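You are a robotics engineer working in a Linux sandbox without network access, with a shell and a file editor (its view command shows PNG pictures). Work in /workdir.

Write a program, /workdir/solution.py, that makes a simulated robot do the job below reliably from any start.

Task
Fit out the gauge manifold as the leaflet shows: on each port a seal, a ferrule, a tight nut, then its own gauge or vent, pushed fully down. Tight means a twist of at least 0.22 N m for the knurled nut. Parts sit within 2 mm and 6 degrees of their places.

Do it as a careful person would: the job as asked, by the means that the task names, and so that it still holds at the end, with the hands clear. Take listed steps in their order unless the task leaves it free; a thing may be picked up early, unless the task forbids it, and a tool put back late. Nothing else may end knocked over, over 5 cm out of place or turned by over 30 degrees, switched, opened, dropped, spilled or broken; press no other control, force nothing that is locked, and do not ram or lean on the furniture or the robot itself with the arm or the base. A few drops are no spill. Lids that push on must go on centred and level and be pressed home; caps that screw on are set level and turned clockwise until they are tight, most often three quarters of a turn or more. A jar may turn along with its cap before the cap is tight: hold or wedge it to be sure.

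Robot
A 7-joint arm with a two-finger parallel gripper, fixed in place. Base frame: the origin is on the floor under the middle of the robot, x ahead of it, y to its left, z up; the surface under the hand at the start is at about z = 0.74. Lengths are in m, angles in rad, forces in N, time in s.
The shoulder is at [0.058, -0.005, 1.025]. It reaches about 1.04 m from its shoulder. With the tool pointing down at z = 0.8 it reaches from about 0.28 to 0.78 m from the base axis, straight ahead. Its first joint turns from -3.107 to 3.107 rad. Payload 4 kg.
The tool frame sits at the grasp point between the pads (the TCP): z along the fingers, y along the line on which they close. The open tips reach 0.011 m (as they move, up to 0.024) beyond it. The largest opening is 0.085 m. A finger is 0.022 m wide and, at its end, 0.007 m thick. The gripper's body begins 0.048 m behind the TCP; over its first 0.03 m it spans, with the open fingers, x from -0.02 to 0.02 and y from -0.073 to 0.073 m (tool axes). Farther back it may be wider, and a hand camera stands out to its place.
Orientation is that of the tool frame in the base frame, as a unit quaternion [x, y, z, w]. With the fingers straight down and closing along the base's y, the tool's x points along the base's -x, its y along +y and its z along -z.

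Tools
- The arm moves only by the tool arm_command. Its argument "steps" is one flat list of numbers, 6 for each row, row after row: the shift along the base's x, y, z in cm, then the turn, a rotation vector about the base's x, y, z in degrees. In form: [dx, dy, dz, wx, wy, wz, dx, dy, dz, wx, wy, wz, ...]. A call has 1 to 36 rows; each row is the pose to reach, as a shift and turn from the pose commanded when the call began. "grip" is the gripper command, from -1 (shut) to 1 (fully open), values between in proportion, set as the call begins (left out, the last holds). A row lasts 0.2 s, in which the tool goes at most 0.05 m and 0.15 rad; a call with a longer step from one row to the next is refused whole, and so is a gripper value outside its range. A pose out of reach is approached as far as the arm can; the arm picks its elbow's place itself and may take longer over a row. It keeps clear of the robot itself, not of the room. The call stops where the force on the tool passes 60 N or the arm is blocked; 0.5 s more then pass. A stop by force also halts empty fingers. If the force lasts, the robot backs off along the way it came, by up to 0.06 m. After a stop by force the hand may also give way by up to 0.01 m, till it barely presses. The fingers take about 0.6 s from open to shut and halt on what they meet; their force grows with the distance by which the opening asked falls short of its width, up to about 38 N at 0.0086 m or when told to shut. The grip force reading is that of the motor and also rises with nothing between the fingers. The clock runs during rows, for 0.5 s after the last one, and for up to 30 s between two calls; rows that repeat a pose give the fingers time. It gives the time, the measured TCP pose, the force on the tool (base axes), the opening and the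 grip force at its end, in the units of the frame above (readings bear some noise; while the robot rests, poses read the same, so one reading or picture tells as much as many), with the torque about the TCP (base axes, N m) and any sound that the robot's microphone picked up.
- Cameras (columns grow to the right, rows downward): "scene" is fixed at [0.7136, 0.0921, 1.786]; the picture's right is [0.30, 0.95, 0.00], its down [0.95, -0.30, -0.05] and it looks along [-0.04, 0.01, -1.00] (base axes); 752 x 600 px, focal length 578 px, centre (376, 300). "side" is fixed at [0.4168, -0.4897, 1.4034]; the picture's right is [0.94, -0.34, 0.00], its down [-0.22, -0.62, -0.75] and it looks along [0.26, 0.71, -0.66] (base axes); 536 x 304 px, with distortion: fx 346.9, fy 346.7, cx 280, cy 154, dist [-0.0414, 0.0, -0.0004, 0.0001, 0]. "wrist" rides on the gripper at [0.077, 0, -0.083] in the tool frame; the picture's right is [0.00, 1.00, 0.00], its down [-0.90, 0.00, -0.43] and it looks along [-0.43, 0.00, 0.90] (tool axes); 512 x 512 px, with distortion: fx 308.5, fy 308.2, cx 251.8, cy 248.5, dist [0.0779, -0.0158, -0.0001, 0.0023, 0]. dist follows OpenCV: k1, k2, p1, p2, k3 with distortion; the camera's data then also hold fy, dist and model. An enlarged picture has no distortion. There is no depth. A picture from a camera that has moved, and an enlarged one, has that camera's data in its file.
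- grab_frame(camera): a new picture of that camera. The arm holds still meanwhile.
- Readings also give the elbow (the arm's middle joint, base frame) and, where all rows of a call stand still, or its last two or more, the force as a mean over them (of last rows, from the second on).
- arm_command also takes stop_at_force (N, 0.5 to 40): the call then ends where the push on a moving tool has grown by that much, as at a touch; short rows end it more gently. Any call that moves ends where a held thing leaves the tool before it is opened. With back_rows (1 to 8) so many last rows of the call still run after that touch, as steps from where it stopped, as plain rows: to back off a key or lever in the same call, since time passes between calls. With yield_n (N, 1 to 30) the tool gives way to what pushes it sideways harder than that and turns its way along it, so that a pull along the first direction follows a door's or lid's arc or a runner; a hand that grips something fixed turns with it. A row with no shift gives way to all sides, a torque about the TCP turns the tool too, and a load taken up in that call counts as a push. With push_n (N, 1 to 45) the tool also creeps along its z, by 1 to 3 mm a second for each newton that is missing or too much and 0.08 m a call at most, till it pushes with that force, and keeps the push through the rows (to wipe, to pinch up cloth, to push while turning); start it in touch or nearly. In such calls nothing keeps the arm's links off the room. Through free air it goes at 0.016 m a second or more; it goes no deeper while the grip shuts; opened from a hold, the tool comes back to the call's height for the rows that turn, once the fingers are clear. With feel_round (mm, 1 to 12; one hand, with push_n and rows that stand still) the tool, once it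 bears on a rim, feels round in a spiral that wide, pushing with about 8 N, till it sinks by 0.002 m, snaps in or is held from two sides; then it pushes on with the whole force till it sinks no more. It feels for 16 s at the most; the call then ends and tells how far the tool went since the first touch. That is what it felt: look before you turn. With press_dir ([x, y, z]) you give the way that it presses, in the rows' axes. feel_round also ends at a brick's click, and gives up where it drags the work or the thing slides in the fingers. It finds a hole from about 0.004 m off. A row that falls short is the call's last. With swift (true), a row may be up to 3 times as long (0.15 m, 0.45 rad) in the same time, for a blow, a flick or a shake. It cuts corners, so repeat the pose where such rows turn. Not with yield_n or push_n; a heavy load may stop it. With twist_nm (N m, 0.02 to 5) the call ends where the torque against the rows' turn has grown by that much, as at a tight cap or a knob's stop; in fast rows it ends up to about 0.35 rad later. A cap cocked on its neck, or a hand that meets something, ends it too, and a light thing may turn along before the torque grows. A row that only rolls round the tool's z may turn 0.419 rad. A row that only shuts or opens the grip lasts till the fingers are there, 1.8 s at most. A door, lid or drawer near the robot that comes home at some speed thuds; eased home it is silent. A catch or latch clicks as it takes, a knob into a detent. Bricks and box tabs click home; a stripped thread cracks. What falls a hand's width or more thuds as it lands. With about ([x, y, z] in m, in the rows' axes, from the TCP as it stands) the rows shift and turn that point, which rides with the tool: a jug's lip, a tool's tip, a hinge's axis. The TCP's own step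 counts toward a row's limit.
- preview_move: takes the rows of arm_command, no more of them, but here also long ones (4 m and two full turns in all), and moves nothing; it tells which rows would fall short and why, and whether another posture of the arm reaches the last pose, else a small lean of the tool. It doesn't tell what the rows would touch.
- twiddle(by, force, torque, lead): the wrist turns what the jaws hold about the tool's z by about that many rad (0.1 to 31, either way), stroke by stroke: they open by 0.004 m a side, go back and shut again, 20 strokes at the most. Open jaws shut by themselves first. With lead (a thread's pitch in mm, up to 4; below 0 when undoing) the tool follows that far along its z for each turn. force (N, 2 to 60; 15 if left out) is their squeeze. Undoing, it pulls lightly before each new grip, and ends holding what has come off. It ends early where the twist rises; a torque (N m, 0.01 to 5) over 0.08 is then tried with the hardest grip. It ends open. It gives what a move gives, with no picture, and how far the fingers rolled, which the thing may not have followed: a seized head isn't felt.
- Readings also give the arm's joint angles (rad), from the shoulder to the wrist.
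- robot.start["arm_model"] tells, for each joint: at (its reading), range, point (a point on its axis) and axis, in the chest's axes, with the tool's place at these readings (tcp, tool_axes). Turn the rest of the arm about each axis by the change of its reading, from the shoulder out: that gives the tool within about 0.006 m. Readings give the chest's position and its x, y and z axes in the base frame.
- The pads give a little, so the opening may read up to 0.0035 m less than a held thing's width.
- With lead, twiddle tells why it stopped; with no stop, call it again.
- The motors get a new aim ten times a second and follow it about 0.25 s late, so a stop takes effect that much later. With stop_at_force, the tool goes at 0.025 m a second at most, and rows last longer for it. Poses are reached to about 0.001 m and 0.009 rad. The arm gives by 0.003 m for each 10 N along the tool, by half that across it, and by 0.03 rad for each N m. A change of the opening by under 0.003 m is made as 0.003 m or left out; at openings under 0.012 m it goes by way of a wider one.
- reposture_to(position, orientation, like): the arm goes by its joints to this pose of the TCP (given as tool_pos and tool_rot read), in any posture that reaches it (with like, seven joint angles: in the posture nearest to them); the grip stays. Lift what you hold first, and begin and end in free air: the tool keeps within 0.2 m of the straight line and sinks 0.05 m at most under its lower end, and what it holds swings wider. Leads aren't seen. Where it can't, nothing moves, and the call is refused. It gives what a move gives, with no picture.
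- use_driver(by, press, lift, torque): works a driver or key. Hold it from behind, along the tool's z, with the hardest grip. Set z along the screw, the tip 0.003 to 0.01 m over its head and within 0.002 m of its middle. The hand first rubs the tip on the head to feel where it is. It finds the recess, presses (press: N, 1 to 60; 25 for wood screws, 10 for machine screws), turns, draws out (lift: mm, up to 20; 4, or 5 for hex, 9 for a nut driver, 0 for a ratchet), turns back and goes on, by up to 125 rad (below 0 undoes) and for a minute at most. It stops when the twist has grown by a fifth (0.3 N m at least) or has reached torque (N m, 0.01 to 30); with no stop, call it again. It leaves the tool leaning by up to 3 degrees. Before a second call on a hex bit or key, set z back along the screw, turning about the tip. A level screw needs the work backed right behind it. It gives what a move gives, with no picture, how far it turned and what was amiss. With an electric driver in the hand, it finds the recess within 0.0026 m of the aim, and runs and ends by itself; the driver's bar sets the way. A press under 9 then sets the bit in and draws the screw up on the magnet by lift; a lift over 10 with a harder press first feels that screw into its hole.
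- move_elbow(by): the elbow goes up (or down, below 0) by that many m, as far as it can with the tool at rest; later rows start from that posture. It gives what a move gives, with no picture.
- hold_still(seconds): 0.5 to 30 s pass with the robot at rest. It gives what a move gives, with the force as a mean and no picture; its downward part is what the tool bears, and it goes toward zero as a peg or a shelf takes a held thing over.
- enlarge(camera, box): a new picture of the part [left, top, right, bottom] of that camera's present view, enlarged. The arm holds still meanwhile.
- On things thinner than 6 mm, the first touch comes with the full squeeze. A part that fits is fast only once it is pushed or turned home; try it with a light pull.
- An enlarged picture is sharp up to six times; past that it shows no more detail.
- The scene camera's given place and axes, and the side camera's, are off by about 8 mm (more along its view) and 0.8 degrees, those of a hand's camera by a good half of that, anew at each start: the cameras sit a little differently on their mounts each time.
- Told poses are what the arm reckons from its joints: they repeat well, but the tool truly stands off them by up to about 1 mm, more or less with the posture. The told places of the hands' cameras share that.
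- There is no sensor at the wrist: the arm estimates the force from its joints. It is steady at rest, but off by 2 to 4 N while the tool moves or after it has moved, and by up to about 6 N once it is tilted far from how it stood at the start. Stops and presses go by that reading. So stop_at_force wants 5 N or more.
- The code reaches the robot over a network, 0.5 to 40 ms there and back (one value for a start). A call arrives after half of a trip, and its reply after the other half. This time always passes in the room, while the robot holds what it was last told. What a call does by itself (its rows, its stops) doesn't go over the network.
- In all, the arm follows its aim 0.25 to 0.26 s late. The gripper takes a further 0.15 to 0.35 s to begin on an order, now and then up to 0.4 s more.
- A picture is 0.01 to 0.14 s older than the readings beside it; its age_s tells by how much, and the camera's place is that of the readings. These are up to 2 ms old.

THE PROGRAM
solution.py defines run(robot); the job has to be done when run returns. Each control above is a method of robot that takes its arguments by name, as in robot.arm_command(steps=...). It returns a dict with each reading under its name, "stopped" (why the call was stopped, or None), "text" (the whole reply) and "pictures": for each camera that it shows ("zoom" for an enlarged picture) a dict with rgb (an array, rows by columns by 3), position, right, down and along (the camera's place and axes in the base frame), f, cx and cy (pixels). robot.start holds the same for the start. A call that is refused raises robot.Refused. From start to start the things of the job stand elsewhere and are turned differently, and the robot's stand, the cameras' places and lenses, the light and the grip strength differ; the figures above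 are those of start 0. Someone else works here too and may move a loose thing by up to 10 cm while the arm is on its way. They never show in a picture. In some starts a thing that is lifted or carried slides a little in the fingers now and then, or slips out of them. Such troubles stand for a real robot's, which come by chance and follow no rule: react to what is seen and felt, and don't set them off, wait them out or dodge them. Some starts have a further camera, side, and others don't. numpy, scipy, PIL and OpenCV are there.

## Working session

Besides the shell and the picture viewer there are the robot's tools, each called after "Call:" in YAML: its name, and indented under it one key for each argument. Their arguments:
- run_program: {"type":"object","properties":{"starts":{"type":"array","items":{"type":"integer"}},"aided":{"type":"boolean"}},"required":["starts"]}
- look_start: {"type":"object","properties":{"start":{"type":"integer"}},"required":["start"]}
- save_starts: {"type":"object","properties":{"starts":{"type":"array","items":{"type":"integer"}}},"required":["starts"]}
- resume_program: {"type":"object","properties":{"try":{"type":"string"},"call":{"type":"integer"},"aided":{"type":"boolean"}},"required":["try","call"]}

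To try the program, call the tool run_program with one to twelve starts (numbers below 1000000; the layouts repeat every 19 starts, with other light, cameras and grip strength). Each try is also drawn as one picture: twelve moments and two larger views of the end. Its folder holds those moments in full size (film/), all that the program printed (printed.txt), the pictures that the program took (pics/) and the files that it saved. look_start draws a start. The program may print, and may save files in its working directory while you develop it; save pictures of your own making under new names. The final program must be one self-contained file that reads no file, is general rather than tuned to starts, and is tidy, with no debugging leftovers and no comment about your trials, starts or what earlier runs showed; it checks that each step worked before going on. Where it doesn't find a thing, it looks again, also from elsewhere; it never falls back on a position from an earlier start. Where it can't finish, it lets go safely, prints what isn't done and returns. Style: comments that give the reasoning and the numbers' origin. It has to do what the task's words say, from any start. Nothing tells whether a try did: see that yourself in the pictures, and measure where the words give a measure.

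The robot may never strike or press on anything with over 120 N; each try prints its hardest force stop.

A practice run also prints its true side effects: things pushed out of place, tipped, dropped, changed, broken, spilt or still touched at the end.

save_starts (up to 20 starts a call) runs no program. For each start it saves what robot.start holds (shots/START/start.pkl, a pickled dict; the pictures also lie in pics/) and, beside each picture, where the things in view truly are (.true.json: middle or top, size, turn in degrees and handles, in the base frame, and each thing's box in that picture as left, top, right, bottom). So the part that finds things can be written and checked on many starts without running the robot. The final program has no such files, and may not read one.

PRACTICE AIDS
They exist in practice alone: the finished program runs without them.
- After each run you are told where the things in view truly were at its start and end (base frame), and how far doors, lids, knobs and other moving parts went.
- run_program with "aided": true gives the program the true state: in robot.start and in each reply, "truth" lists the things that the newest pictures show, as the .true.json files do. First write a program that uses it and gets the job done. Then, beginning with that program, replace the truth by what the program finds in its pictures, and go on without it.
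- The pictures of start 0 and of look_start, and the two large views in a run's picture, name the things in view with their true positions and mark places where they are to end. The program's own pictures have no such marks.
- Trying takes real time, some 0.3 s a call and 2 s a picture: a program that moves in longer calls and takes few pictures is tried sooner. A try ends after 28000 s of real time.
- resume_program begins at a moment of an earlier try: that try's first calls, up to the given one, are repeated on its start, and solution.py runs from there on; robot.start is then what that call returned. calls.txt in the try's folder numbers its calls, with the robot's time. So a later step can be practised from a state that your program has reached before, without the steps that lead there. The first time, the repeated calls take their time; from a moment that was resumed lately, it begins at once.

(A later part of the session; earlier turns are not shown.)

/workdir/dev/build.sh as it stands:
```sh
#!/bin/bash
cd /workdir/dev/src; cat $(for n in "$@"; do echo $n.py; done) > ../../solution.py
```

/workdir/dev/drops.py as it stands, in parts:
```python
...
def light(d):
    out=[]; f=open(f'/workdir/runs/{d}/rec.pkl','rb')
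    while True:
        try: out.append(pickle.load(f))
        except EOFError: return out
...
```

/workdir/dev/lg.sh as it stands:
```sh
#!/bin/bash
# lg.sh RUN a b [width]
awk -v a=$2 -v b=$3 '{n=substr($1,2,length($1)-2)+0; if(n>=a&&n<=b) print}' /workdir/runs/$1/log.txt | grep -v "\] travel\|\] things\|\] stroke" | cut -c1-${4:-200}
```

```bash
cd /workdir; python3 - <<'E'
import sys; sys.path.insert(0,'dev')
from drops import *
R=light('053_start130')
for i in range(60,75):
    n,kw,o=R[i]
    T=[(t['centre'],t.get('tilt'),t.get('yaw')) for t in o.get('truth') or [] if 'seal' in t['name'] and 'board' not in t['name'] and abs(t['centre'][1]-0.17)<0.03]
    print(i,n,{k:v for k,v in kw.items() if k!='steps'},o.get('tool_pos'),o.get('tool_rot'),o.get('ft_force'),o.get('width'),o.get('gripper_force'),T)
print(R[69][2]['text'])
E
dev/lg.sh 053_start130 56 76; cat dev/t23.py; python3 dev/t23.py 051 053 | tail -30
```

```text
60 enlarge {'camera': 'wrist', 'box': [201, 230, 301, 330]} None None None None None []
61 arm_command {'stop_at_force': 7} [0.6646, -0.0773, 0.7785] [0.963, 0.271, 0.001, 0.001] [1.0, -0.9, -0.2] 0.036 0.1 []
62 arm_command {'grip': -0.9105882352941177} [0.6648, -0.0774, 0.7793] [0.963, 0.271, 0.001, 0.001] [0.5, -0.5, 0.8] 0.0128 26.7 []
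63 arm_command {} [0.6663, -0.0753, 0.8893] [0.962, 0.271, 0.001, 0.001] [-0.3, -2.0, -1.5] 0.0128 27.0 []
64 arm_command {} [0.601, 0.1481, 0.9004] [0.962, 0.271, 0.001, 0.0] [-1.2, -0.6, -0.3] 0.0128 27.1 [([0.601, 0.148, 0.878], 0, -58.0)]
65 enlarge {'camera': 'wrist', 'box': [188, 244, 313, 369]} None None None None None [([0.601, 0.148, 0.878], 0, -58.0)]
66 enlarge {'camera': 'wrist', 'box': [196, 121, 306, 231]} None None None None None [([0.601, 0.148, 0.878], 0, -58.0)]
67 arm_command {} [0.6351, 0.1695, 0.8626] [0.966, 0.26, 0.001, 0.0] [-0.7, 0.3, -1.2] 0.0128 27.1 [([0.636, 0.17, 0.84], 0, -60.0)]
68 arm_command {'stop_at_force': 7} [0.6343, 0.1695, 0.8411] [0.966, 0.26, 0.001, 0.0] [1.1, -2.0, -2.0] 0.0128 26.6 [([0.635, 0.17, 0.819], 0, -60.0)]
69 arm_command {'grip': -0.6752941176470588} [0.6331, 0.1696, 0.8414] [0.966, 0.26, 0.0, 0.0] [0.5, -2.3, -1.1] 0.022 0.2 [([0.635, 0.169, 0.811], 180, -92.0)]
70 arm_command {'grip': -0.15294117647058825} [0.6332, 0.1696, 0.8424] [0.966, 0.26, 0.0, 0.0] [1.1, -0.6, -0.3] 0.036 0.0 [([0.635, 0.169, 0.811], 180, -92.0)]
71 arm_command {} [0.6346, 0.1692, 0.9016] [0.966, 0.26, 0.001, 0.0] [-0.3, -0.9, -3.8] 0.036 0.0 [([0.635, 0.169, 0.811], 180, -92.0)]
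72 arm_command {} [0.6105, 0.1613, 0.8986] [0.975, 0.141, 0.17, -0.024] [1.6, 0.4, -1.3] 0.036 0.2 [([0.635, 0.169, 0.811], 180, -92.0)]
73 enlarge {'camera': 'wrist', 'box': [186, 182, 315, 311]} None None None None None [([0.635, 0.169, 0.811], 180, -92.0)]
74 arm_command {'grip': 0.3176470588235296} [0.6146, -0.107, 0.8891] [0.963, 0.271, 0.0, 0.0] [2.7, -0.4, -2.2] 0.056 0.0 [([0.635, 0.169, 0.811], 180, -92.0)]
time_s: 115.6
tool_pos: [0.6331, 0.1696, 0.8414]
tool_rot: [0.966, 0.26, 0.0, 0.0]
ft_force: [0.5, -2.3, -1.1]
mean force: [0.75, -2.23, 0.07]
moment: [0.2, 0.18, -0.01]
width: 0.022
gripper_force: 0.2
joint angles: [0.215, 0.873, -0.147, 1.19, 0.126, 1.087, 0.157]
elbow: [0.3751, 0.0631, 1.296]
joints allow a turn about the tool's z of: [3.84, -3.316]
chest position: [-0.0001, -0.0001, 1.0248]
chest axes: [[1.0, 0.0, 0.0], [0.0, 1.0, 0.0], [0.0, 0.0, 1.0]]
stops so far: 1, the hardest at 60 N
stopped in row 1: the force on the tool passed its limit at 60 N (the readings are from after the stop); the commanded pose is now the measured one
[56] seal 1 0
[56] inspect seal [0. 0. 0.]
[56] ===== seal 1
[56] plan seal [ 0.665  -0.077   0.7574] tilt 0 higher 0 room 9.568 25.57 cost 0.2382
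[58] plan seal [ 0.6662 -0.0758  0.7574] tilt 0 higher 0 room 9.568 25.57 cost 0.1609
[60] measure seal [ 0.6644 -0.0772  0.7554] [-1.8281 -1.4062  0.    ] 3.369 
[61] descend [ 0.1828 -0.1236  0.1438] [ 1.  -0.9 -0.2] 
[62] grip 0.0128 26.7 [ 0.5 -0.5  0.8]
[65] hold seal w 0.0128 [-0.2   0.45  0.  ] 3.982 | [-0.25  0.46  0.  ] pitch 1.016 4.349 tilt 0.1104 TRUE [-0.1  0.1 -0.5] tilt 0
[66] port 1 port [ 0.15  -0.025  0.   ] 5.031
[68] descend [-0.584  -0.0369 -0.199 ] [ 1.1 -2.  -2. ] 
[73] seal 1 0
[73] inspect seal [0. 0. 0.]
[73] ===== seal 2
[73] plan seal [ 0.615  -0.107   0.7574] tilt 0 higher 0 room 9.568 25.57 cost 0.2657
[75] plan seal [ 0.615  -0.1083  0.7574] tilt 0 higher 0 room 9.568 25.57 cost 0.1642
import sys,re; sys.path.insert(0,'dev')
from lib import *
from drops import light
for run in [r[5:] for a in sys.argv[1:] for r in sorted(glob.glob(f'runs/{a}*')) if os.path.exists(r+'/rec.pkl')]:
    L=[l for l in open(f'runs/{run}/log.txt') if 'travel' not in l]; R=None; out=[]
    for i,l in enumerate(L):
        if '] hold seal' in l and '] port' in L[i+1] and 'descend' in L[i+2]:
            R=R or light(run); n=int(re.match(r'\[(\d+)',L[i+2])[1]); p=np.array(R[n][2]['tool_pos'])
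            s=''
            for j in (n,n+1,n+2,n+3):
                T=[t for t in R[j][2].get('truth') or [] if t['name']=='rubber seal' and np.linalg.norm(np.array(t['centre'])[:2]-p[:2])<0.02]
                s+=' %s'%('-' if not T else '%.0f/%d'%(T[0]['centre'][2]*1000-800,min(T[0]['tilt'],180-T[0]['tilt'])))
            ok=any('inspect seal [0. 0. 0.]' in x for x in L[i+3:i+6])
            out.append('%s z%.1f f%.0f w%.1f>%.1f%s'%('' if ok else '**',p[2]*1000-800,R[n][2]['ft_force'][2],R[n][2]['width']*1000,R[n+1][2].get('width',0)*1000,s))
    if out: print(run[:3],run[9:],' |'.join(out))
051 109  z40.4 f-0 w13.6>14.8 19/0 11/0 11/0 11/0 | z40.5 f0 w13.6>14.4 19/1 11/0 11/0 11/0 | z40.8 f0 w13.6>14.4 18/2 11/0 11/0 11/0 |** z40.3 f0 w13.6>14.4 19/0 16/73 16/60 16/60
051 110  z40.9 f2 w13.3>14.1 19/2 11/0 11/0 11/0 | z40.7 f2 w13.3>14.1 19/2 11/0 11/0 11/0 | z40.4 f3 w13.3>14.1 19/0 11/0 11/0 11/0 | z40.7 f2 w13.3>14.1 19/0 11/0 11/0 11/0
051 111  z40.8 f-1 w13.2>14.0 19/0 11/0 11/0 11/0 | z40.8 f-2 w12.8>14.0 19/1 11/0 11/0 11/0 | z40.4 f-2 w12.8>14.0 19/7 11/0 11/0 11/0 | z41.5 f-2 w12.8>14.0 20/2 11/0 11/0 11/0
051 112  z40.4 f-1 w12.8>13.9 19/1 11/0 11/0 11/0 | z40.1 f0 w12.8>13.6 20/3 11/0 11/0 11/0 | z40.6 f-0 w12.8>13.6 19/2 11/0 11/0 11/0 | z40.6 f-1 w12.8>13.6 19/2 11/0 11/0 11/0
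051 113  z40.4 f-2 w13.2>14.1 18/2 11/0 11/0 11/0 | z40.2 f2 w13.2>14.4 19/0 11/0 11/0 11/0 | z40.1 f-1 w13.2>14.1 19/0 11/0 11/0 11/0 | z40.8 f1 w12.9>14.1 19/1 11/0 11/0 11/0
051 114  z39.7 f1 w12.8>14.1 19/1 11/0 11/0 11/0 | z40.7 f0 w12.8>14.1 19/1 11/0 11/0 11/0 | z40.4 f0 w12.8>13.4 19/0 11/0 11/0 11/0 | z40.6 f1 w12.5>13.1 18/0 11/0 11/0 11/0
051 115  z40.7 f-1 w13.2>14.0 19/1 11/0 11/0 11/0 | z40.5 f-1 w13.2>14.0 19/1 11/0 11/0 11/0 | z40.9 f0 w13.2>14.0 19/1 11/0 11/0 11/0 | z41.2 f-0 w13.2>14.0 19/1 11/0 11/0 11/0
051 116  z40.2 f1 w13.5>14.8 19/0 11/0 11/0 11/0 | z41.4 f1 w13.3>14.3 19/0 11/0 11/0 11/0 | z40.4 f1 w13.3>14.3 19/0 11/0 11/0 11/0 | z40.2 f0 w13.3>14.3 19/1 11/0 11/0 11/0
051 117  z40.3 f1 w13.1>14.1 19/1 11/0 11/0 11/0 | z40.6 f1 w12.8>14.1 19/0 11/0 11/0 11/0 | z40.5 f2 w12.8>14.1 19/2 11/0 11/0 11/0 | z41.0 f1 w12.8>14.1 19/0 11/0 11/0 11/0
051 118  z41.5 f2 w13.3>14.0 19/0 11/0 11/0 11/0 | z42.3 f1 w13.3>14.0 19/0 11/0 11/0 11/0 | z41.5 f1 w13.3>14.3 19/1 11/0 11/0 11/0 | z41.6 f1 w13.3>14.3 19/0 11/0 11/0 11/0
051 119  z40.6 f0 w13.2>14.3 19/2 11/0 11/0 11/0 | z40.4 f2 w13.2>14.3 19/2 11/0 11/0 11/0 | z40.6 f0 w13.2>14.3 19/1 11/0 11/0 11/0 | z41.4 f1 w12.7>13.5 19/0 11/0 11/0 11/0
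051 120  z39.7 f-1 w13.3>14.5 19/1 11/0 11/0 11/0 | z39.8 f-0 w13.3>14.5 19/0 11/0 11/0 11/0 | z39.7 f-0 w13.3>13.9 20/2 11/0 11/0 11/0 |** z39.4 f0 w13.3>13.3 19/1 17/83 16/58 16/56 | z40.7 f-1 w13.3>14.5 19/0 11/0 11/0 11/0
053 121  z40.4 f2 w13.2>14.3 20/0 11/0 11/0 11/0 | z40.4 f3 w13.2>14.3 20/1 11/0 11/0 11/0 | z40.5 f1 w13.2>14.8 18/0 11/0 11/0 11/0 | z40.8 f1 w13.2>14.3 19/0 11/0 11/0 11/0
053 122  z41.3 f-0 w13.1>14.4 20/1 11/0 11/0 11/0 | z41.2 f0 w13.1>14.4 19/2 11/0 11/0 11/0 | z41.2 f1 w13.1>14.4 19/2 11/0 11/0 11/0 | z41.1 f0 w13.1>14.1 19/1 11/0 11/0 11/0
053 123  z40.5 f0 w13.3>14.0 19/0 11/0 11/0 11/0 | z40.7 f1 w13.3>14.0 18/1 11/0 11/0 11/0 | z40.8 f0 w13.3>14.0 19/0 11/0 11/0 11/0 | z40.4 f0 w13.3>13.7 18/0 11/0 11/0 11/0
053 124  z39.6 f2 w13.2>14.0 20/1 11/0 11/0 11/0 | z39.9 f0 w13.2>14.0 19/0 11/0 11/0 11/0 | z40.3 f0 w13.2>14.3 20/2 11/0 11/0 11/0 | z39.7 f1 w13.2>14.0 20/0 11/0 11/0 11/0
053 125  z40.7 f0 w13.2>14.1 19/0 11/0 11/0 11/0 | z40.5 f1 w13.2>14.1 19/0 11/0 11/0 11/0 | z40.2 f-1 w13.2>14.1 19/0 11/0 11/0 11/0 | z40.6 f-0 w13.2>14.3 19/0 11/0 11/0 11/0
053 126  z40.2 f2 w13.3>14.3 19/1 11/0 11/0 11/0 | z41.0 f1 w13.3>14.0 19/1 11/0 11/0 11/0 | z41.2 f1 w13.3>14.3 19/0 11/0 11/0 11/0 | z41.2 f2 w13.3>14.3 19/0 11/0 11/0 11/0
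053 127  z41.3 f-0 w13.2>14.4 19/0 10/0 11/0 11/0 | z41.3 f1 w13.2>14.4 20/0 11/0 11/0 11/0 | z41.2 f0 w13.2>14.4 20/1 11/0 11/0 11/0 | z40.9 f-0 w13.2>14.4 19/0 11/0 11/0 11/0
053 128  z40.8 f1 w13.3>14.0 19/2 11/0 11/0 11/0 | z40.8 f2 w12.7>13.7 19/2 11/0 11/0 11/0 | z40.8 f1 w12.7>13.7 19/2 11/0 11/0 11/0 | z40.8 f1 w12.7>13.3 20/2 11/0 11/0 11/0
053 129  z41.6 f-1 w13.3>14.0 18/2 11/0 11/0 11/0 | z41.1 f0 w13.3>14.0 19/1 11/0 11/0 11/0 | z41.2 f0 w13.0>13.7 18/2 11/0 11/0 11/0 | z41.7 f-1 w13.0>13.7 19/1 11/0 11/0 11/0
053 130  z41.1 f-0 w13.2>14.0 19/1 11/0 11/0 11/0 | z41.1 f-2 w12.8>22.0 19/0 11/0 11/0 11/0 | z41.1 f-1 w12.8>14.0 19/0 11/0 11/0 11/0 | z40.8 f0 w12.8>14.0 18/2 11/0 11/0 11/0
053 131  z40.2 f3 w12.8>13.9 19/0 11/0 11/0 11/0 | z40.5 f0 w12.8>13.9 19/0 11/0 11/0 11/0 | z40.5 f0 w12.8>13.6 19/2 11/0 11/0 11/0 | z40.7 f0 w12.8>13.9 18/0 11/0 11/0 11/0
053 132  z40.9 f0 w13.2>13.9 19/1 11/0 11/0 11/0 | z40.9 f1 w13.2>14.5 19/2 11/0 11/0 11/0 | z40.9 f1 w13.2>13.9 20/2 11/0 11/0 11/0 | z41.4 f0 w12.9>13.9 19/2 11/0 11/0 11/0
```

```bash
cd /workdir; python3 - <<'E'
import sys; sys.path.insert(0,'dev')
from drops import *
for run in ('053_start130','053_start121','051_start120'):
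  R=light(run); t=None; w=None; k=0
  for i,(n,kw,o) in enumerate(R[:215]):
    if 'time_s' not in o: continue
    if n=='arm_command' and 'grip' in kw and len(kw['steps'])==6:
        print('%d: w %.1f ask %.1f got %.1f dt %.2f |'%(i,w*1000,(kw['grip']+1)*42.5,o['width']*1000,o['time_s']-t),end=' '); k+=1
        if k%3==1: print()
    t=o['time_s']; w=o['width']
  print()
E
```

```text
24: w 0.0 ask 85.0 got 85.2 dt 1.50 | 
45: w 36.4 ask 3.8 got 13.2 dt 1.30 | 52: w 13.2 ask 14.2 got 14.0 dt 1.60 | 53: w 14.0 ask 36.0 got 36.0 dt 1.10 | 
62: w 36.0 ask 3.8 got 12.8 dt 1.20 | 69: w 12.8 ask 13.8 got 22.0 dt 0.90 | 70: w 22.0 ask 36.0 got 36.0 dt 1.10 | 
79: w 36.0 ask 3.8 got 12.8 dt 1.10 | 86: w 12.8 ask 13.8 got 14.0 dt 1.40 | 87: w 14.0 ask 36.0 got 36.0 dt 1.10 | 
96: w 36.0 ask 3.8 got 12.8 dt 1.20 | 103: w 12.8 ask 13.8 got 14.0 dt 1.40 | 104: w 14.0 ask 36.0 got 36.0 dt 1.10 | 
113: w 36.0 ask 19.0 got 27.6 dt 1.80 | 120: w 27.6 ask 28.6 got 32.8 dt 1.20 | 121: w 32.8 ask 36.0 got 35.6 dt 1.20 | 
130: w 35.6 ask 19.0 got 27.6 dt 1.80 | 137: w 27.6 ask 28.6 got 28.4 dt 1.90 | 138: w 28.4 ask 36.0 got 36.4 dt 1.10 | 
147: w 36.4 ask 19.0 got 27.2 dt 1.80 | 149: w 19.2 ask 36.0 got 36.0 dt 0.90 | 157: w 36.0 ask 19.0 got 27.6 dt 1.60 | 
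164: w 27.6 ask 28.6 got 28.4 dt 1.80 | 165: w 28.4 ask 36.0 got 36.4 dt 1.10 | 174: w 36.4 ask 19.0 got 27.2 dt 1.80 | 
181: w 27.2 ask 28.2 got 28.4 dt 1.80 | 182: w 28.4 ask 36.0 got 36.4 dt 0.90 | 191: w 49.2 ask 32.0 got 40.8 dt 1.20 | 
193: w 32.4 ask 49.0 got 49.2 dt 1.20 | 201: w 49.2 ask 32.0 got 40.4 dt 1.80 | 208: w 40.4 ask 41.4 got 42.0 dt 1.60 | 
209: w 42.0 ask 49.0 got 48.8 dt 0.90 | 
24: w 0.0 ask 85.0 got 85.1 dt 1.50 | 
37: w 36.1 ask 3.8 got 13.2 dt 1.30 | 44: w 13.2 ask 14.2 got 14.3 dt 1.50 | 45: w 14.3 ask 36.0 got 36.4 dt 1.10 | 
54: w 36.4 ask 3.8 got 13.2 dt 1.30 | 61: w 13.2 ask 14.2 got 14.3 dt 1.30 | 62: w 14.3 ask 36.0 got 36.4 dt 1.10 | 
71: w 36.4 ask 3.8 got 13.2 dt 1.10 | 78: w 13.2 ask 14.2 got 14.8 dt 1.30 | 79: w 14.8 ask 36.0 got 35.6 dt 1.10 | 
88: w 35.6 ask 3.8 got 13.2 dt 1.10 | 95: w 13.2 ask 14.2 got 14.3 dt 1.50 | 96: w 14.3 ask 36.0 got 36.4 dt 1.10 | 
105: w 36.4 ask 19.0 got 27.2 dt 2.10 | 107: w 16.5 ask 36.0 got 36.4 dt 0.90 | 115: w 36.4 ask 19.0 got 27.2 dt 1.70 | 
122: w 26.9 ask 27.9 got 28.0 dt 1.60 | 123: w 28.0 ask 36.0 got 35.6 dt 1.20 | 132: w 35.6 ask 19.0 got 27.2 dt 1.80 | 
139: w 27.2 ask 28.2 got 32.8 dt 1.40 | 140: w 32.8 ask 36.0 got 36.4 dt 1.20 | 149: w 36.4 ask 19.0 got 27.2 dt 1.80 | 
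156: w 27.2 ask 28.2 got 32.8 dt 2.10 | 157: w 32.8 ask 36.0 got 35.6 dt 2.00 | 166: w 35.6 ask 19.0 got 27.7 dt 1.90 | 
173: w 27.7 ask 28.7 got 32.5 dt 1.40 | 174: w 32.5 ask 36.0 got 36.4 dt 1.20 | 183: w 56.0 ask 31.0 got 40.0 dt 1.30 | 
189: w 40.0 ask 41.0 got 41.7 dt 1.50 | 190: w 41.7 ask 56.0 got 56.3 dt 0.90 | 197: w 49.6 ask 32.0 got 40.9 dt 1.10 | 
204: w 40.9 ask 41.9 got 42.3 dt 1.90 | 205: w 42.3 ask 49.0 got 49.3 dt 0.90 | 213: w 49.3 ask 0.0 got 40.3 dt 1.60 | 

24: w 0.0 ask 85.0 got 85.3 dt 1.50 | 
37: w 36.0 ask 3.8 got 13.3 dt 1.20 | 44: w 13.3 ask 14.3 got 14.5 dt 1.40 | 45: w 14.5 ask 36.0 got 36.5 dt 1.10 | 
54: w 36.5 ask 3.8 got 13.3 dt 1.30 | 61: w 13.3 ask 14.3 got 14.5 dt 1.60 | 62: w 14.5 ask 36.0 got 36.5 dt 1.30 | 
71: w 36.5 ask 3.8 got 13.3 dt 1.10 | 78: w 13.3 ask 14.3 got 13.9 dt 1.20 | 79: w 13.9 ask 36.0 got 36.0 dt 1.30 | 
88: w 36.0 ask 3.8 got 13.3 dt 1.30 | 95: w 13.3 ask 14.3 got 13.3 dt 1.40 | 96: w 13.3 ask 36.0 got 36.0 dt 1.10 | 
105: w 36.5 ask 0.0 got 2.0 dt 1.30 | 110: w 2.0 ask 3.0 got 2.0 dt 1.20 | 111: w 2.0 ask 36.0 got 36.0 dt 1.10 | 
123: w 36.0 ask 3.8 got 13.3 dt 1.20 | 130: w 13.3 ask 14.3 got 14.5 dt 1.40 | 131: w 14.5 ask 36.0 got 36.5 dt 1.10 | 
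149: w 36.5 ask 19.0 got 27.5 dt 1.70 | 156: w 27.5 ask 28.5 got 32.8 dt 1.30 | 157: w 32.8 ask 36.0 got 36.5 dt 1.20 | 
168: w 36.5 ask 19.0 got 27.5 dt 1.80 | 175: w 27.5 ask 28.5 got 28.7 dt 1.80 | 176: w 28.7 ask 36.0 got 35.7 dt 1.20 | 
185: w 35.7 ask 19.0 got 26.7 dt 2.00 | 192: w 26.7 ask 27.7 got 30.7 dt 1.50 | 193: w 30.7 ask 36.0 got 36.0 dt 1.60 | 
202: w 36.0 ask 19.0 got 26.7 dt 1.90 | 209: w 26.7 ask 27.7 got 31.3 dt 1.40 | 210: w 31.3 ask 36.0 got 36.0 dt 1.10 | 
```

```bash
cd /workdir; ls; ls dev dev/src; wc -l dev/src/*; cat dev/final.py; cat dev/b.sh
```

```text
dev
pics
runs
shots
solution.py
start0
v
dev:
b.sh
ba0.py
base0.py
base1.py
build.sh
cal.pkl
calls.py
cat.py
drops.py
ds.py
e1.py
e10.py
e2.py
e3.py
e4.py
e5.py
e6.py
e7.py
e8.py
e9.py
ed.py
final.py
fixed.pkl
hand.py
holds.py
lg.sh
lib.py
mont.py
prof.py
q.py
r.sh
src
src_026
src_029
src_034
src_035
src_036
src_038
src_039
src_051
src_053
strays.pkl
sum.py
t1.py
t10.py
t11.py
t12.py
t13.py
t14.py
t15.py
t16.py
t17.py
t18.py
t19.py
t2.py
t20.py
t21.py
t22.py
t23.py
t24.py
t25.py
t26.py
t27.py
t28.py
t29.py
t3.py
t30.py
t31.py
t32.py
t33.py
t4.py
t5.py
t6.py
t7.py
t8.py
t9.py
vis0.py

dev/src:
a_head.py
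b_vision.py
c_world.py
d_arm.py
e_plan.py
f_job.py
rec.py
x1.py
x10.py
x11.py
x12.py
x13.py
x14.py
x15.py
x2.py
x3.py
x4.py
x5.py
x6.py
x7.py
x8.py
x9.py
   227 dev/src/a_head.py
   393 dev/src/b_vision.py
   232 dev/src/c_world.py
   206 dev/src/d_arm.py
   151 dev/src/e_plan.py
   741 dev/src/f_job.py
    64 dev/src/rec.py
    16 dev/src/x1.py
    35 dev/src/x10.py
    15 dev/src/x11.py
    10 dev/src/x12.py
     6 dev/src/x13.py
     8 dev/src/x14.py
    11 dev/src/x15.py
     2 dev/src/x2.py
    26 dev/src/x3.py
    10 dev/src/x4.py
    31 dev/src/x5.py
    12 dev/src/x6.py
    16 dev/src/x7.py
    17 dev/src/x8.py
     8 dev/src/x9.py
  2237 total
"""Builds the final solution.py: no recorder, no #DEV lines."""
import re,sys
text=''.join(open(f'/workdir/dev/src/{n}.py').read() for n in 'a_head b_vision c_world d_arm e_plan f_job'.split())
out=[]; depth=None
for line in text.split('\n'):
    if line.endswith('#DEV1'): depth=len(line)-len(line.lstrip()); continue
    if line.endswith('#DEV'): continue
    if depth is not None:
        if len(line)-len(line.lstrip())>depth: line=line[4:]
        else: depth=None
    out.append(line)
text='\n'.join(out).rstrip()+'\n'
text=re.sub(r'\n{2,}(# -{20,})',r'\n\n\n\1',text)
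assert 'DEV' not in text and 'log(' not in text and 'dbg(' not in text
dest=sys.argv[1] if len(sys.argv)>1 else '/workdir/solution.py'
open(dest,'w').write(text); exec(text,{}); print(dest,text.count('\n'),'lines; longest',max(map(len,text.split('\n'))))
#!/bin/bash
/workdir/dev/build.sh a_head b_vision c_world d_arm e_plan f_job "$@" rec; python3 -m pyflakes /workdir/solution.py 2>/dev/null; python3 -c "exec(open('/workdir/solution.py').read())"
```

```bash
cd /workdir; cat dev/src/a_head.py dev/src/d_arm.py
```

```text
"""Fits out the gauge manifold: a seal, a ferrule, a tight nut and a gauge on each of four ports.

The steps follow the leaflet: all seals, all ferrules, all nuts, then the gauges. The hand camera
is first calibrated on the ports, which are bolted down. From then on each wide picture updates a
list of the loose things, and each grasp is chosen against that list for reach and clearance. A
part is measured on the table, again in the fingers, and last in its place.

Lengths are in m and angles in rad; the tables of shapes are in mm.
"""
import itertools
from contextlib import suppress
from copy import copy
from dataclasses import dataclass, replace
from functools import cached_property

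import cv2
import numpy as np
from scipy.optimize import least_squares
from scipy.spatial.transform import Rotation

MM = 0.001
DEG = np.pi / 180
EAST, NORTH, UP = np.eye(3)


class Trouble(Exception):
    """A step did not work; the caller looks again and tries anew."""


class NoRoom(Trouble):
    """No grasp fits; something has to be set aside first."""


class Lost(Trouble):
    """A part is nowhere to be seen."""


# ---------------------------------------------------------------------------------- geometry

def unit(v):
    return v / np.linalg.norm(v, axis=-1, keepdims=True)


def wrap(angle):
    return (angle + np.pi) % (2 * np.pi) - np.pi


def heading(v):
    return np.arctan2(v[..., 1], v[..., 0])


def gap(a, b):
    """Distance as seen from above."""
    return np.linalg.norm((a - b)[..., :2], axis=-1)


def turn(rotvec):
    return Rotation.from_rotvec(rotvec).as_matrix()


def lattice(*axes):
    """All combinations of the given values, one to a row."""
    return np.stack(np.meshgrid(*axes, indexing="ij"), -1).reshape(-1, len(axes)).astype(float)


def circle(radius, z=0.0, n=48):
    a = np.arange(n) * 2 * np.pi / n
    return np.stack([radius * np.cos(a), radius * np.sin(a), np.full(n, z)], 1)


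@dataclass(eq=False)
class Pose:
    """A frame: its origin, and its axes as the columns of R."""
    p: np.ndarray
    R: np.ndarray

    @staticmethod
    def level(p, yaw=0.0):
        return Pose(np.array(p, float), turn(UP * yaw))

    @property
    def axis(self):
        return self.R[:, 2]

    @property
    def yaw(self):
        return heading(self.R[:, 0])

    def __call__(self, local):
        return np.asarray(local) @ self.R.T + self.p

    def __mul__(self, inner):
        return Pose(self(inner.p), self.R @ inner.R)

    def local(self, points):
        return (np.asarray(points) - self.p) @ self.R

    def inverse(self):
        return Pose(self.local(np.zeros(3)), self.R.T)

    def shifted(self, by):
        return Pose(self.p + by, self.R)

    def turned(self, rotvec, pivot):
        R = turn(rotvec)
        return Pose(R @ (self.p - pivot) + pivot, R @ self.R)


# ------------------------------------------------------------------------------------ shapes
# All sizes were measured in enlarged pictures of the calibrated hand camera.

MAT, WHITE, DARK, YELLOW, RED, BLUE, GREEN, OTHER, STEEL, BRASS = range(10)
SHINE = {STEEL: WHITE, BRASS: YELLOW}   # bare metal has a colour only where it mirrors the ceiling


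class Shape:
    """A turned part. Its outline runs up the outside and, for a ring, down the inside, as
    (radius, height over the foot) and, for a gauge, the finish of the stretch that follows."""

    def __init__(self, name, outline, creases, grip_at=0.0):
        self.name = name
        self.outline = np.array([row[:2] for row in outline]) * MM
        self.finishes = [row[-1] for row in outline]
        self.creases = np.array(creases) * MM   # the circles that show as edges
        self.radius, self.height = self.outline.max(0)
        self.grip_at = grip_at * MM             # the height at which the pads bear
        # The section on a 0.25 mm raster, shrunk so that no surface hides itself.
        section = np.zeros((480, 128), np.uint8)
        cv2.fillPoly(section, [np.round(self.outline / (0.25 * MM) + [0, 8]).astype(np.int32)], 1)
        self.section = cv2.erode(section, np.ones((3, 3), np.uint8))

    def hides(self, points, eye):
        """Which points, given in the part's frame, it hides from an eye in that frame."""
        walk = points[:, None] + unit(eye - points)[:, None] * np.geomspace(MM, 0.11, 40)[:, None]
        r = np.clip(np.hypot(walk[..., 0], walk[..., 1]) / (0.25 * MM) + 0.5, 0, 127).astype(int)
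        z = np.clip(walk[..., 2] / (0.25 * MM) + 8.5, 0, 479).astype(int)
        return self.section[z, r].any(1)

    def stretches(self):
        return zip(self.outline, self.outline[1:], self.finishes)

    def edges(self, eye):
        """Points on the visible creases and long flanks, and the way the edge runs at each."""
        points = [circle(r, z, 72) for r, z in self.creases]
        ways = [np.cross(UP, ring) for ring in points]
        for (r0, z0), (r1, z1), _ in self.stretches():
            if r0 == r1 and z1 - z0 > 10 * MM and np.hypot(*eye[:2]) > 1.3 * r0:
                spread = np.arccos(r0 / np.hypot(*eye[:2]))
                for a in heading(eye) + np.array([-spread, spread]):
                    points.append(lattice([r0 * np.cos(a)], [r0 * np.sin(a)], np.arange(z0, z1, MM)))
                    ways.append(np.tile(UP, (len(points[-1]), 1)))
        points, ways = np.vstack(points), unit(np.vstack(ways))
        seen = ~self.hides(points, eye)
        return points[seen], ways[seen]


class Torus(Shape):
    """A ring of round cord: its edges are its outline, which depends on the eye."""

    def edges(self, eye):
        cord = self.height / 2
        core = circle(self.radius - cord, cord, 72)
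        ways = unit(np.cross(UP, core))
        out = cord * unit(np.cross(ways, eye - core))
        return np.vstack([core + out, core - out]), np.vstack([ways, ways])


SEAL = Torus("seal", [(10, 2), (10.6, 0), (13.4, 0), (14, 2), (13.4, 4), (10.6, 4)], creases=[], grip_at=2)
FERRULE = Shape("ferrule", [(14, 0), (14, 9), (13, 10), (10.7, 10), (9.8, 9), (9.8, 0)],
                creases=[(14, 9), (13, 10), (10.7, 10), (9.8, 9)], grip_at=7)
NUT = Shape("nut", [(20.5, 0), (20.5, 17), (19.7, 18), (11.3, 18), (10, 17), (10, 14), (17, 14), (17, 0)],
            creases=[(20.5, 17), (19.7, 18), (11.3, 18), (10, 17)], grip_at=9)
UPENDED_NUT = Shape("upended nut", [(20.5, 0), (20.5, 17), (19.7, 18), (18, 18), (17, 17), (17, 4), (10, 4), (10, 0)],
                    creases=[(20.5, 17), (19.7, 18), (18, 18), (17, 17), (10, 4)])
PORT = Shape("port", [(15, 0), (15, 9), (16.8, 11), (16.8, 19.3), (16.2, 20), (15, 20), (14.2, 19.3),
                      (14.2, 12.8), (10.6, 12.8), (9.9, 12), (9.9, 0)],
             creases=[(16.8, 19.3), (16.2, 20), (15, 20), (14.2, 19.3), (10.6, 12.8)])

STEM = [(0, 0, OTHER), (9.5, 0, STEEL), (9.5, 42, OTHER)]
VENT = Shape("vent fitting",
             STEM + [(13, 42, BRASS), (13, 70, BRASS), (4.5, 70, OTHER), (4.5, 76, YELLOW),
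                     (17.2, 76, YELLOW), (17.2, 90, YELLOW), (15, 92, YELLOW), (0, 92, YELLOW)],
             creases=[(9.5, 0), (13, 42), (13, 70), (17.2, 76), (17, 90), (15, 92)], grip_at=83)
COLD_CATHODE = Shape("cold cathode gauge",
                     STEM + [(17, 42, STEEL), (17, 50, BLUE), (25, 50, BLUE), (25, 94, BLUE),
                             (23, 96, BLUE), (7, 96, STEEL), (7, 110, STEEL), (0, 110, STEEL)],
                     creases=[(9.5, 0), (25, 50), (25, 94), (23, 96), (7, 110)], grip_at=78)
THERMOCOUPLE = Shape("thermocouple gauge",
                     STEM + [(15.8, 42, GREEN), (15.8, 84, GREEN), (14.8, 84, DARK), (14.8, 93, DARK),
                             (14, 94, DARK), (3.8, 94, DARK), (3.8, 105, DARK), (0, 105, DARK)],
                     creases=[(9.5, 0), (15.8, 42), (15.8, 84), (14.8, 93), (14, 94), (3.8, 105)], grip_at=70)
THERMAL = Shape("thermal gauge",
                STEM + [(13, 42, STEEL), (13, 50, RED), (20, 50, RED), (20, 97, RED), (17, 100, RED),
                        (6, 100, DARK), (6, 108, DARK), (0, 108, DARK)],
                creases=[(9.5, 0), (20, 50), (20, 97), (17, 100), (6, 108)], grip_at=80)

RINGS = (SEAL, FERRULE, NUT)
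# In the leaflet's order from the yellow end cap: VENT, HIGH VAC, FORELINE, ROUGH.
GAUGES = (VENT, COLD_CATHODE, THERMOCOUPLE, THERMAL)
PAINT = {VENT: YELLOW, COLD_CATHODE: BLUE, THERMOCOUPLE: GREEN, THERMAL: RED}

# The manifold's frame lies on the table under the middle of its bar, x away from the end cap.
PORT_FEET = np.array([[x, 0, 56] for x in (-120, -40, 40, 120)]) * MM
BAR_TOP = 52 * MM
MAT_END, MAT_FRONT = 0.44, 0.26   # the mat, which lies under it, reaches this far along x and y
END_CAP = np.array([-176, 0, 50]) * MM
RIDGE_Y, RIDGE_TOP = 30 * MM, 15 * MM   # the seals lie on two ridges that run along their board's x
LEAFLET_SLOPE = np.array([0, np.sin(30 * DEG), np.cos(30 * DEG)])   # from its lower edge, x, up


@dataclass(eq=False)
class Thing:
    """A loose part; the origin of its pose is the middle of its foot."""
    shape: Shape
    pose: Pose
    score: float = 0.0    # how well it matched when it was last seen
    askew: bool = False   # a ring that may not lie flat, or the right way up, as its pose says
    steep: bool = False   # such a ring on its side; then its faces look along the y of its pose

    @property
    def middle(self):
        return self.pose(UP * self.shape.height / 2)

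    @property
    def upright(self):
        return self.pose.axis[2] > 0.7


# --------------------------------------------------------------------------------------- arm

# From the arm's model: the shoulder on the first joint's axis, the two links, and the hand.
SHOULDER = np.array([0.06, 0.0, 1.025])
UPPER_ARM, FOREARM, HAND = 0.421, 0.314, 0.31
STRETCH = 0.722                # shoulder to wrist; 0.735 would be a straight elbow
FULL_OPENING = 0.085
CAMERA = np.array([0.077, 0.0, -0.083])
CAMERA_AXIS = np.array([-0.43, 0.0, 0.903])
FINGERS_DOWN = np.diag([1.0, -1.0, -1.0])


def attitude(yaw, tilt=0.0):
    """Tool axes. `yaw` is the heading of the camera's side, and `tilt` swings the fingers from
    straight down towards that side."""
    return Rotation.from_euler("ZY", [yaw, -tilt]).as_matrix() @ FINGERS_DOWN


def bearing(point):
    return heading(point - SHOULDER)


def wrist_of(pose):
    """The middle of the wrist, from the shoulder."""
    return pose.p - HAND * pose.axis - SHOULDER


def posture(pose):
    """Joint angles with the elbow straight over the line from shoulder to wrist. Rows never flip
    the wrist, so it is always taken as bent the same way."""
    wrist = wrist_of(pose)
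    length = np.clip(np.linalg.norm(wrist), 0.2, STRETCH)
    lift = np.arctan2(gap(wrist, 0), wrist[2]) - np.arccos((UPPER_ARM**2 + length**2 - FOREARM**2) / (2 * UPPER_ARM * length))
    bend = np.arccos((length**2 - UPPER_ARM**2 - FOREARM**2) / (2 * UPPER_ARM * FOREARM))
    M = Rotation.from_euler("ZY", [heading(wrist), lift + bend]).as_matrix().T @ pose.R
    return np.array([heading(wrist), lift, 0, bend, -heading(M[:, 2]), np.arccos(np.clip(M[2, 2], -1, 1)), heading(M[2])])


def strain(pose):
    """A cost for a pose's posture; infinite out of reach, near a joint's stop (3.05 for those that
    roll, 2.04 for the wrist's bend) or near a straight wrist, where the elbow swings about."""
    wrist = wrist_of(pose)
    if not 0.29 < np.linalg.norm(wrist) <= STRETCH or gap(wrist, 0) < 0.2:
        return np.inf
    roll, bend, spin = np.abs(posture(pose)[4:])
    if roll > 2.3 or spin > 2.6 or not 0.3 < bend < 1.9:
        return np.inf
    return 0.04 * roll**2 + 0.07 * spin**2 + 3 * max(0, 0.6 - bend)


def tip_length(width):
    """How far the tips stand beyond the TCP. The fingers swing on 57.5 mm links, and a touch on
    the table at a known opening gave the offset."""
    return np.sqrt(0.0575**2 - (width / 2 - 0.0055) ** 2) - 0.0337


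def finger_points(width, side):
    """A finger's pad and its joints in the tool's frame, as two convex bodies."""
    y, tip = width / 2 / MM, tip_length(width) / MM
    across = np.linspace(-11, 11, 5)
    pad = np.vstack([lattice(across, [y, y + 7], [tip]), lattice(across, [y + 13], tip - np.arange(6, 37, 6)),
                     lattice([-11, 11], [y], tip - np.arange(6, 37, 6))])
    joints = np.vstack([lattice([-14, 0, 14], [y + out], [tip - back])
                        for out, back in ((2, 38), (12, 37), (22, 38), (32, 47), (32, 58), (2, 58))])
    return pad * [1, side, 1] * MM, joints * [1, side, 1] * MM


def link_points(side):
    """The links that carry a finger."""
    return np.vstack([lattice([-20, 20], [side * y], [-z]) for y, z in
                      ((7, 48), (21, 48), (35, 44), (50, 48), (62, 54), (72, 62))]) * MM


def hand_bodies(width):
    """What the hand camera sees of the hand, as convex bodies in the tool's frame."""
    bodies = [lattice([-24, 24], [-50, 50], [-58, -70]) * MM]
    for side in (-1, 1):
        pad, joints = finger_points(width, side)
        bodies += [pad, np.vstack([joints, link_points(side)[4:]])]
    return bodies


def hand_spheres(width):
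    """The whole hand as spheres in the tool's frame, measured in pictures of it."""
    points = np.vstack([*finger_points(width, 1), *finger_points(width, -1), link_points(1), link_points(-1)])
    bulk = np.array([(0, 0, -z, 39) for z in range(112, 290, 25)]          # body and wrist
                    + [(0, 0, -310, 56), (0, -52, -82, 22), (0, 52, -82, 22)]
                    + [(80, 0, -100, 25), (50, 0, -115, 17), (52, -24, -152, 31), (52, 24, -152, 31)]) * MM  # cameras
    return np.vstack([points, bulk[:, :3]]), np.append(np.zeros(len(points)), bulk[:, 3])


def between(a, b, share):
    """A pose on the way from a to b. The wrist swings round the shoulder, which keeps it within
    reach, and its joints turn evenly, which keeps them off their stops."""
    ends = [np.array([gap(wrist_of(pose), 0), pose.p[2], *posture(pose)]) for pose in (a, b)]
    out, z, swing_angle, lift, _, bend, roll, pitch, spin = (1 - share) * ends[0] + share * ends[1]
    R = (Rotation.from_euler("ZY", [swing_angle, lift + bend])
         * Rotation.from_euler("ZYZ", [-roll, pitch, np.pi - spin])).as_matrix()
    p = SHOULDER + out * np.array([np.cos(swing_angle), np.sin(swing_angle), 0]) + HAND * R[:, 2]
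    return Pose(np.array([p[0], p[1], z]), R)


def straight(a, b, share):
    rotvec = Rotation.from_matrix(b.R @ a.R.T).as_rotvec()
    return Pose(a.p + share * (b.p - a.p), turn(share * rotvec) @ a.R)


def rows_between(a, b, way, step=0.04):
    """Poses from a to b, at most `step` and 0.125 rad apart, with a gentle start and end."""
    shares = np.linspace(0, 1, 25)
    poses = [way(a, b, share) for share in shares]
    rows = np.cumsum([0] + [max(np.linalg.norm(q.p - p.p) / step, 1e-6,
                                Rotation.from_matrix(q.R @ p.R.T).magnitude() / 0.125)
                            for p, q in zip(poses, poses[1:])])
    count = int(np.ceil(rows[-1]))
    paces = np.ones(count) if count < 2 else np.array([0.4, *np.ones(count - 1), 0.6 if count > 2 else 0.7])
    return [way(a, b, share) for share in np.interp(np.cumsum(paces) / paces.sum() * rows[-1], rows, shares)]


class Arm:
    """The robot's calls in terms of poses; keeps the latest readings and the camera's correction."""

    def __init__(self, robot):
        self.robot = robot
        self.mount = np.zeros(6)
        self.gain = None
        self.note(robot.start)

    def note(self, reply, aim=None, pressing=False):
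        """Rows count from the commanded pose. The measured one trails it by up to 1.5 mm for a while,
        and by more in a push; so the aim is kept, and only eased towards the reading, lest an offset persist."""
        self.reply = reply
        self.pose = Pose(np.array(reply["tool_pos"]), Rotation.from_quat(reply["tool_rot"]).as_matrix())
        self.width = reply["width"]
        self.joints = np.array(reply["joint angles"])
        kept = aim and not reply["stopped"] and np.linalg.norm(aim.p - self.pose.p) < (10 if pressing else 2.5) * MM
        self.aim = straight(aim, self.pose, 0.2) if kept else self.pose
        return reply["stopped"]

    def steps(self, poses):
        return [float(x) for pose in poses for x in
                (*(pose.p - self.aim.p) * 100,
                 *Rotation.from_matrix(pose.R @ self.aim.R.T).as_rotvec(degrees=True))]

    def follow(self, poses, **options):
        """Runs through the poses and rests at the last; gives the reason if it was stopped."""
        poses = poses + poses[-1:]
        for first in range(0, len(poses), 36):
            rows = poses[first:first + 36]
            stopped = self.note(self.robot.arm_command(steps=self.steps(rows), **options), rows[-1], "stop_at_force" in options)
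            log('off', (self.pose.p - rows[-1].p) * 1000) if 2.5 * MM < np.linalg.norm(rows[-1].p - self.pose.p) and 'stop_at_force' not in options else 0 #DEV
            if stopped or np.linalg.norm(rows[-1].p - self.pose.p) > 15 * MM:
                log('STOP', (self.pose.p - rows[-1].p) * 1000, len(rows), self.joints.round(2), posture(self.pose).round(2), self.reply['ft_force'], (stopped or self.reply['text'])[:70]) if 'stop_at_force' not in options else 0 #DEV
                return stopped or "the arm fell short"

    def feel_round(self, reach, force):
        """Feels in a spiral for the hole under the held part, and pushes it in."""
        return self.note(self.robot.arm_command(steps=[0] * 12, feel_round=reach / MM, push_n=force, press_dir=[0, 0, -1]))

    def move(self, goal, step=0.04, **options):
        return self.follow(rows_between(self.pose, goal, straight, step), **options)

    @staticmethod
    def grip_value(width):
        return float(np.clip(2 * width / FULL_OPENING - 1, -1, 1))

    def grip(self, width):
        """Drives the fingers to this opening; gives the opening that they reach."""
        self.note(self.robot.arm_command(steps=[0] * 6, grip=self.grip_value(width)), self.aim, pressing=True)
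        return self.width

    def reposture(self, pose):
        self.note(self.robot.reposture_to(position=pose.p.tolist(), like=posture(pose).tolist(),
                                          orientation=Rotation.from_matrix(pose.R).as_quat().tolist()))

    def picture(self, u, v, size):
        """The square of the hand camera's view that reaches `size` pixels each way from (u, v)."""
        left, top = int(u - size), int(v - size)
        reply = self.robot.enlarge(camera="wrist", box=[left, top, left + int(2 * size), top + int(2 * size)])
        view = View(reply["pictures"]["zoom"], self.mount, self.gain if size < 256 else None)
        self.gain = view.gain
        for body in hand_bodies(self.width + 2 * MM):
            view.cover(self.pose(body))
        return view

    def look(self, at=None, half=None):
        """The whole view, or the square of that half-width about a point."""
        if at is None:
            return self.picture(256, 256, 256)
        seen = self.pose.local(at) - CAMERA
        depth = max(seen @ CAMERA_AXIS, 0.03)
        size = np.clip(308.5 * half / depth, 43, 255)   # sharp up to six times
        u, v = 308.5 * np.array([seen[1], seen @ np.cross(CAMERA_AXIS, NORTH)]) / depth + (252, 248)
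        return self.picture(*np.clip([u, v], size, 512 - size), size)

    def tiles(self):
        """The view ahead of the hand in enlargements, which overlap by more than a ring's width."""
        return [self.picture(u, v, 100) for u, v in lattice([100, 256, 412], [100, 256])]


def camera_pose(target, distance, yaw, tilt):
    """The tool's pose that has `target` in the middle of the hand camera's picture."""
    R = attitude(yaw, tilt)
    return Pose(target - R @ (CAMERA + distance * CAMERA_AXIS), R)
```

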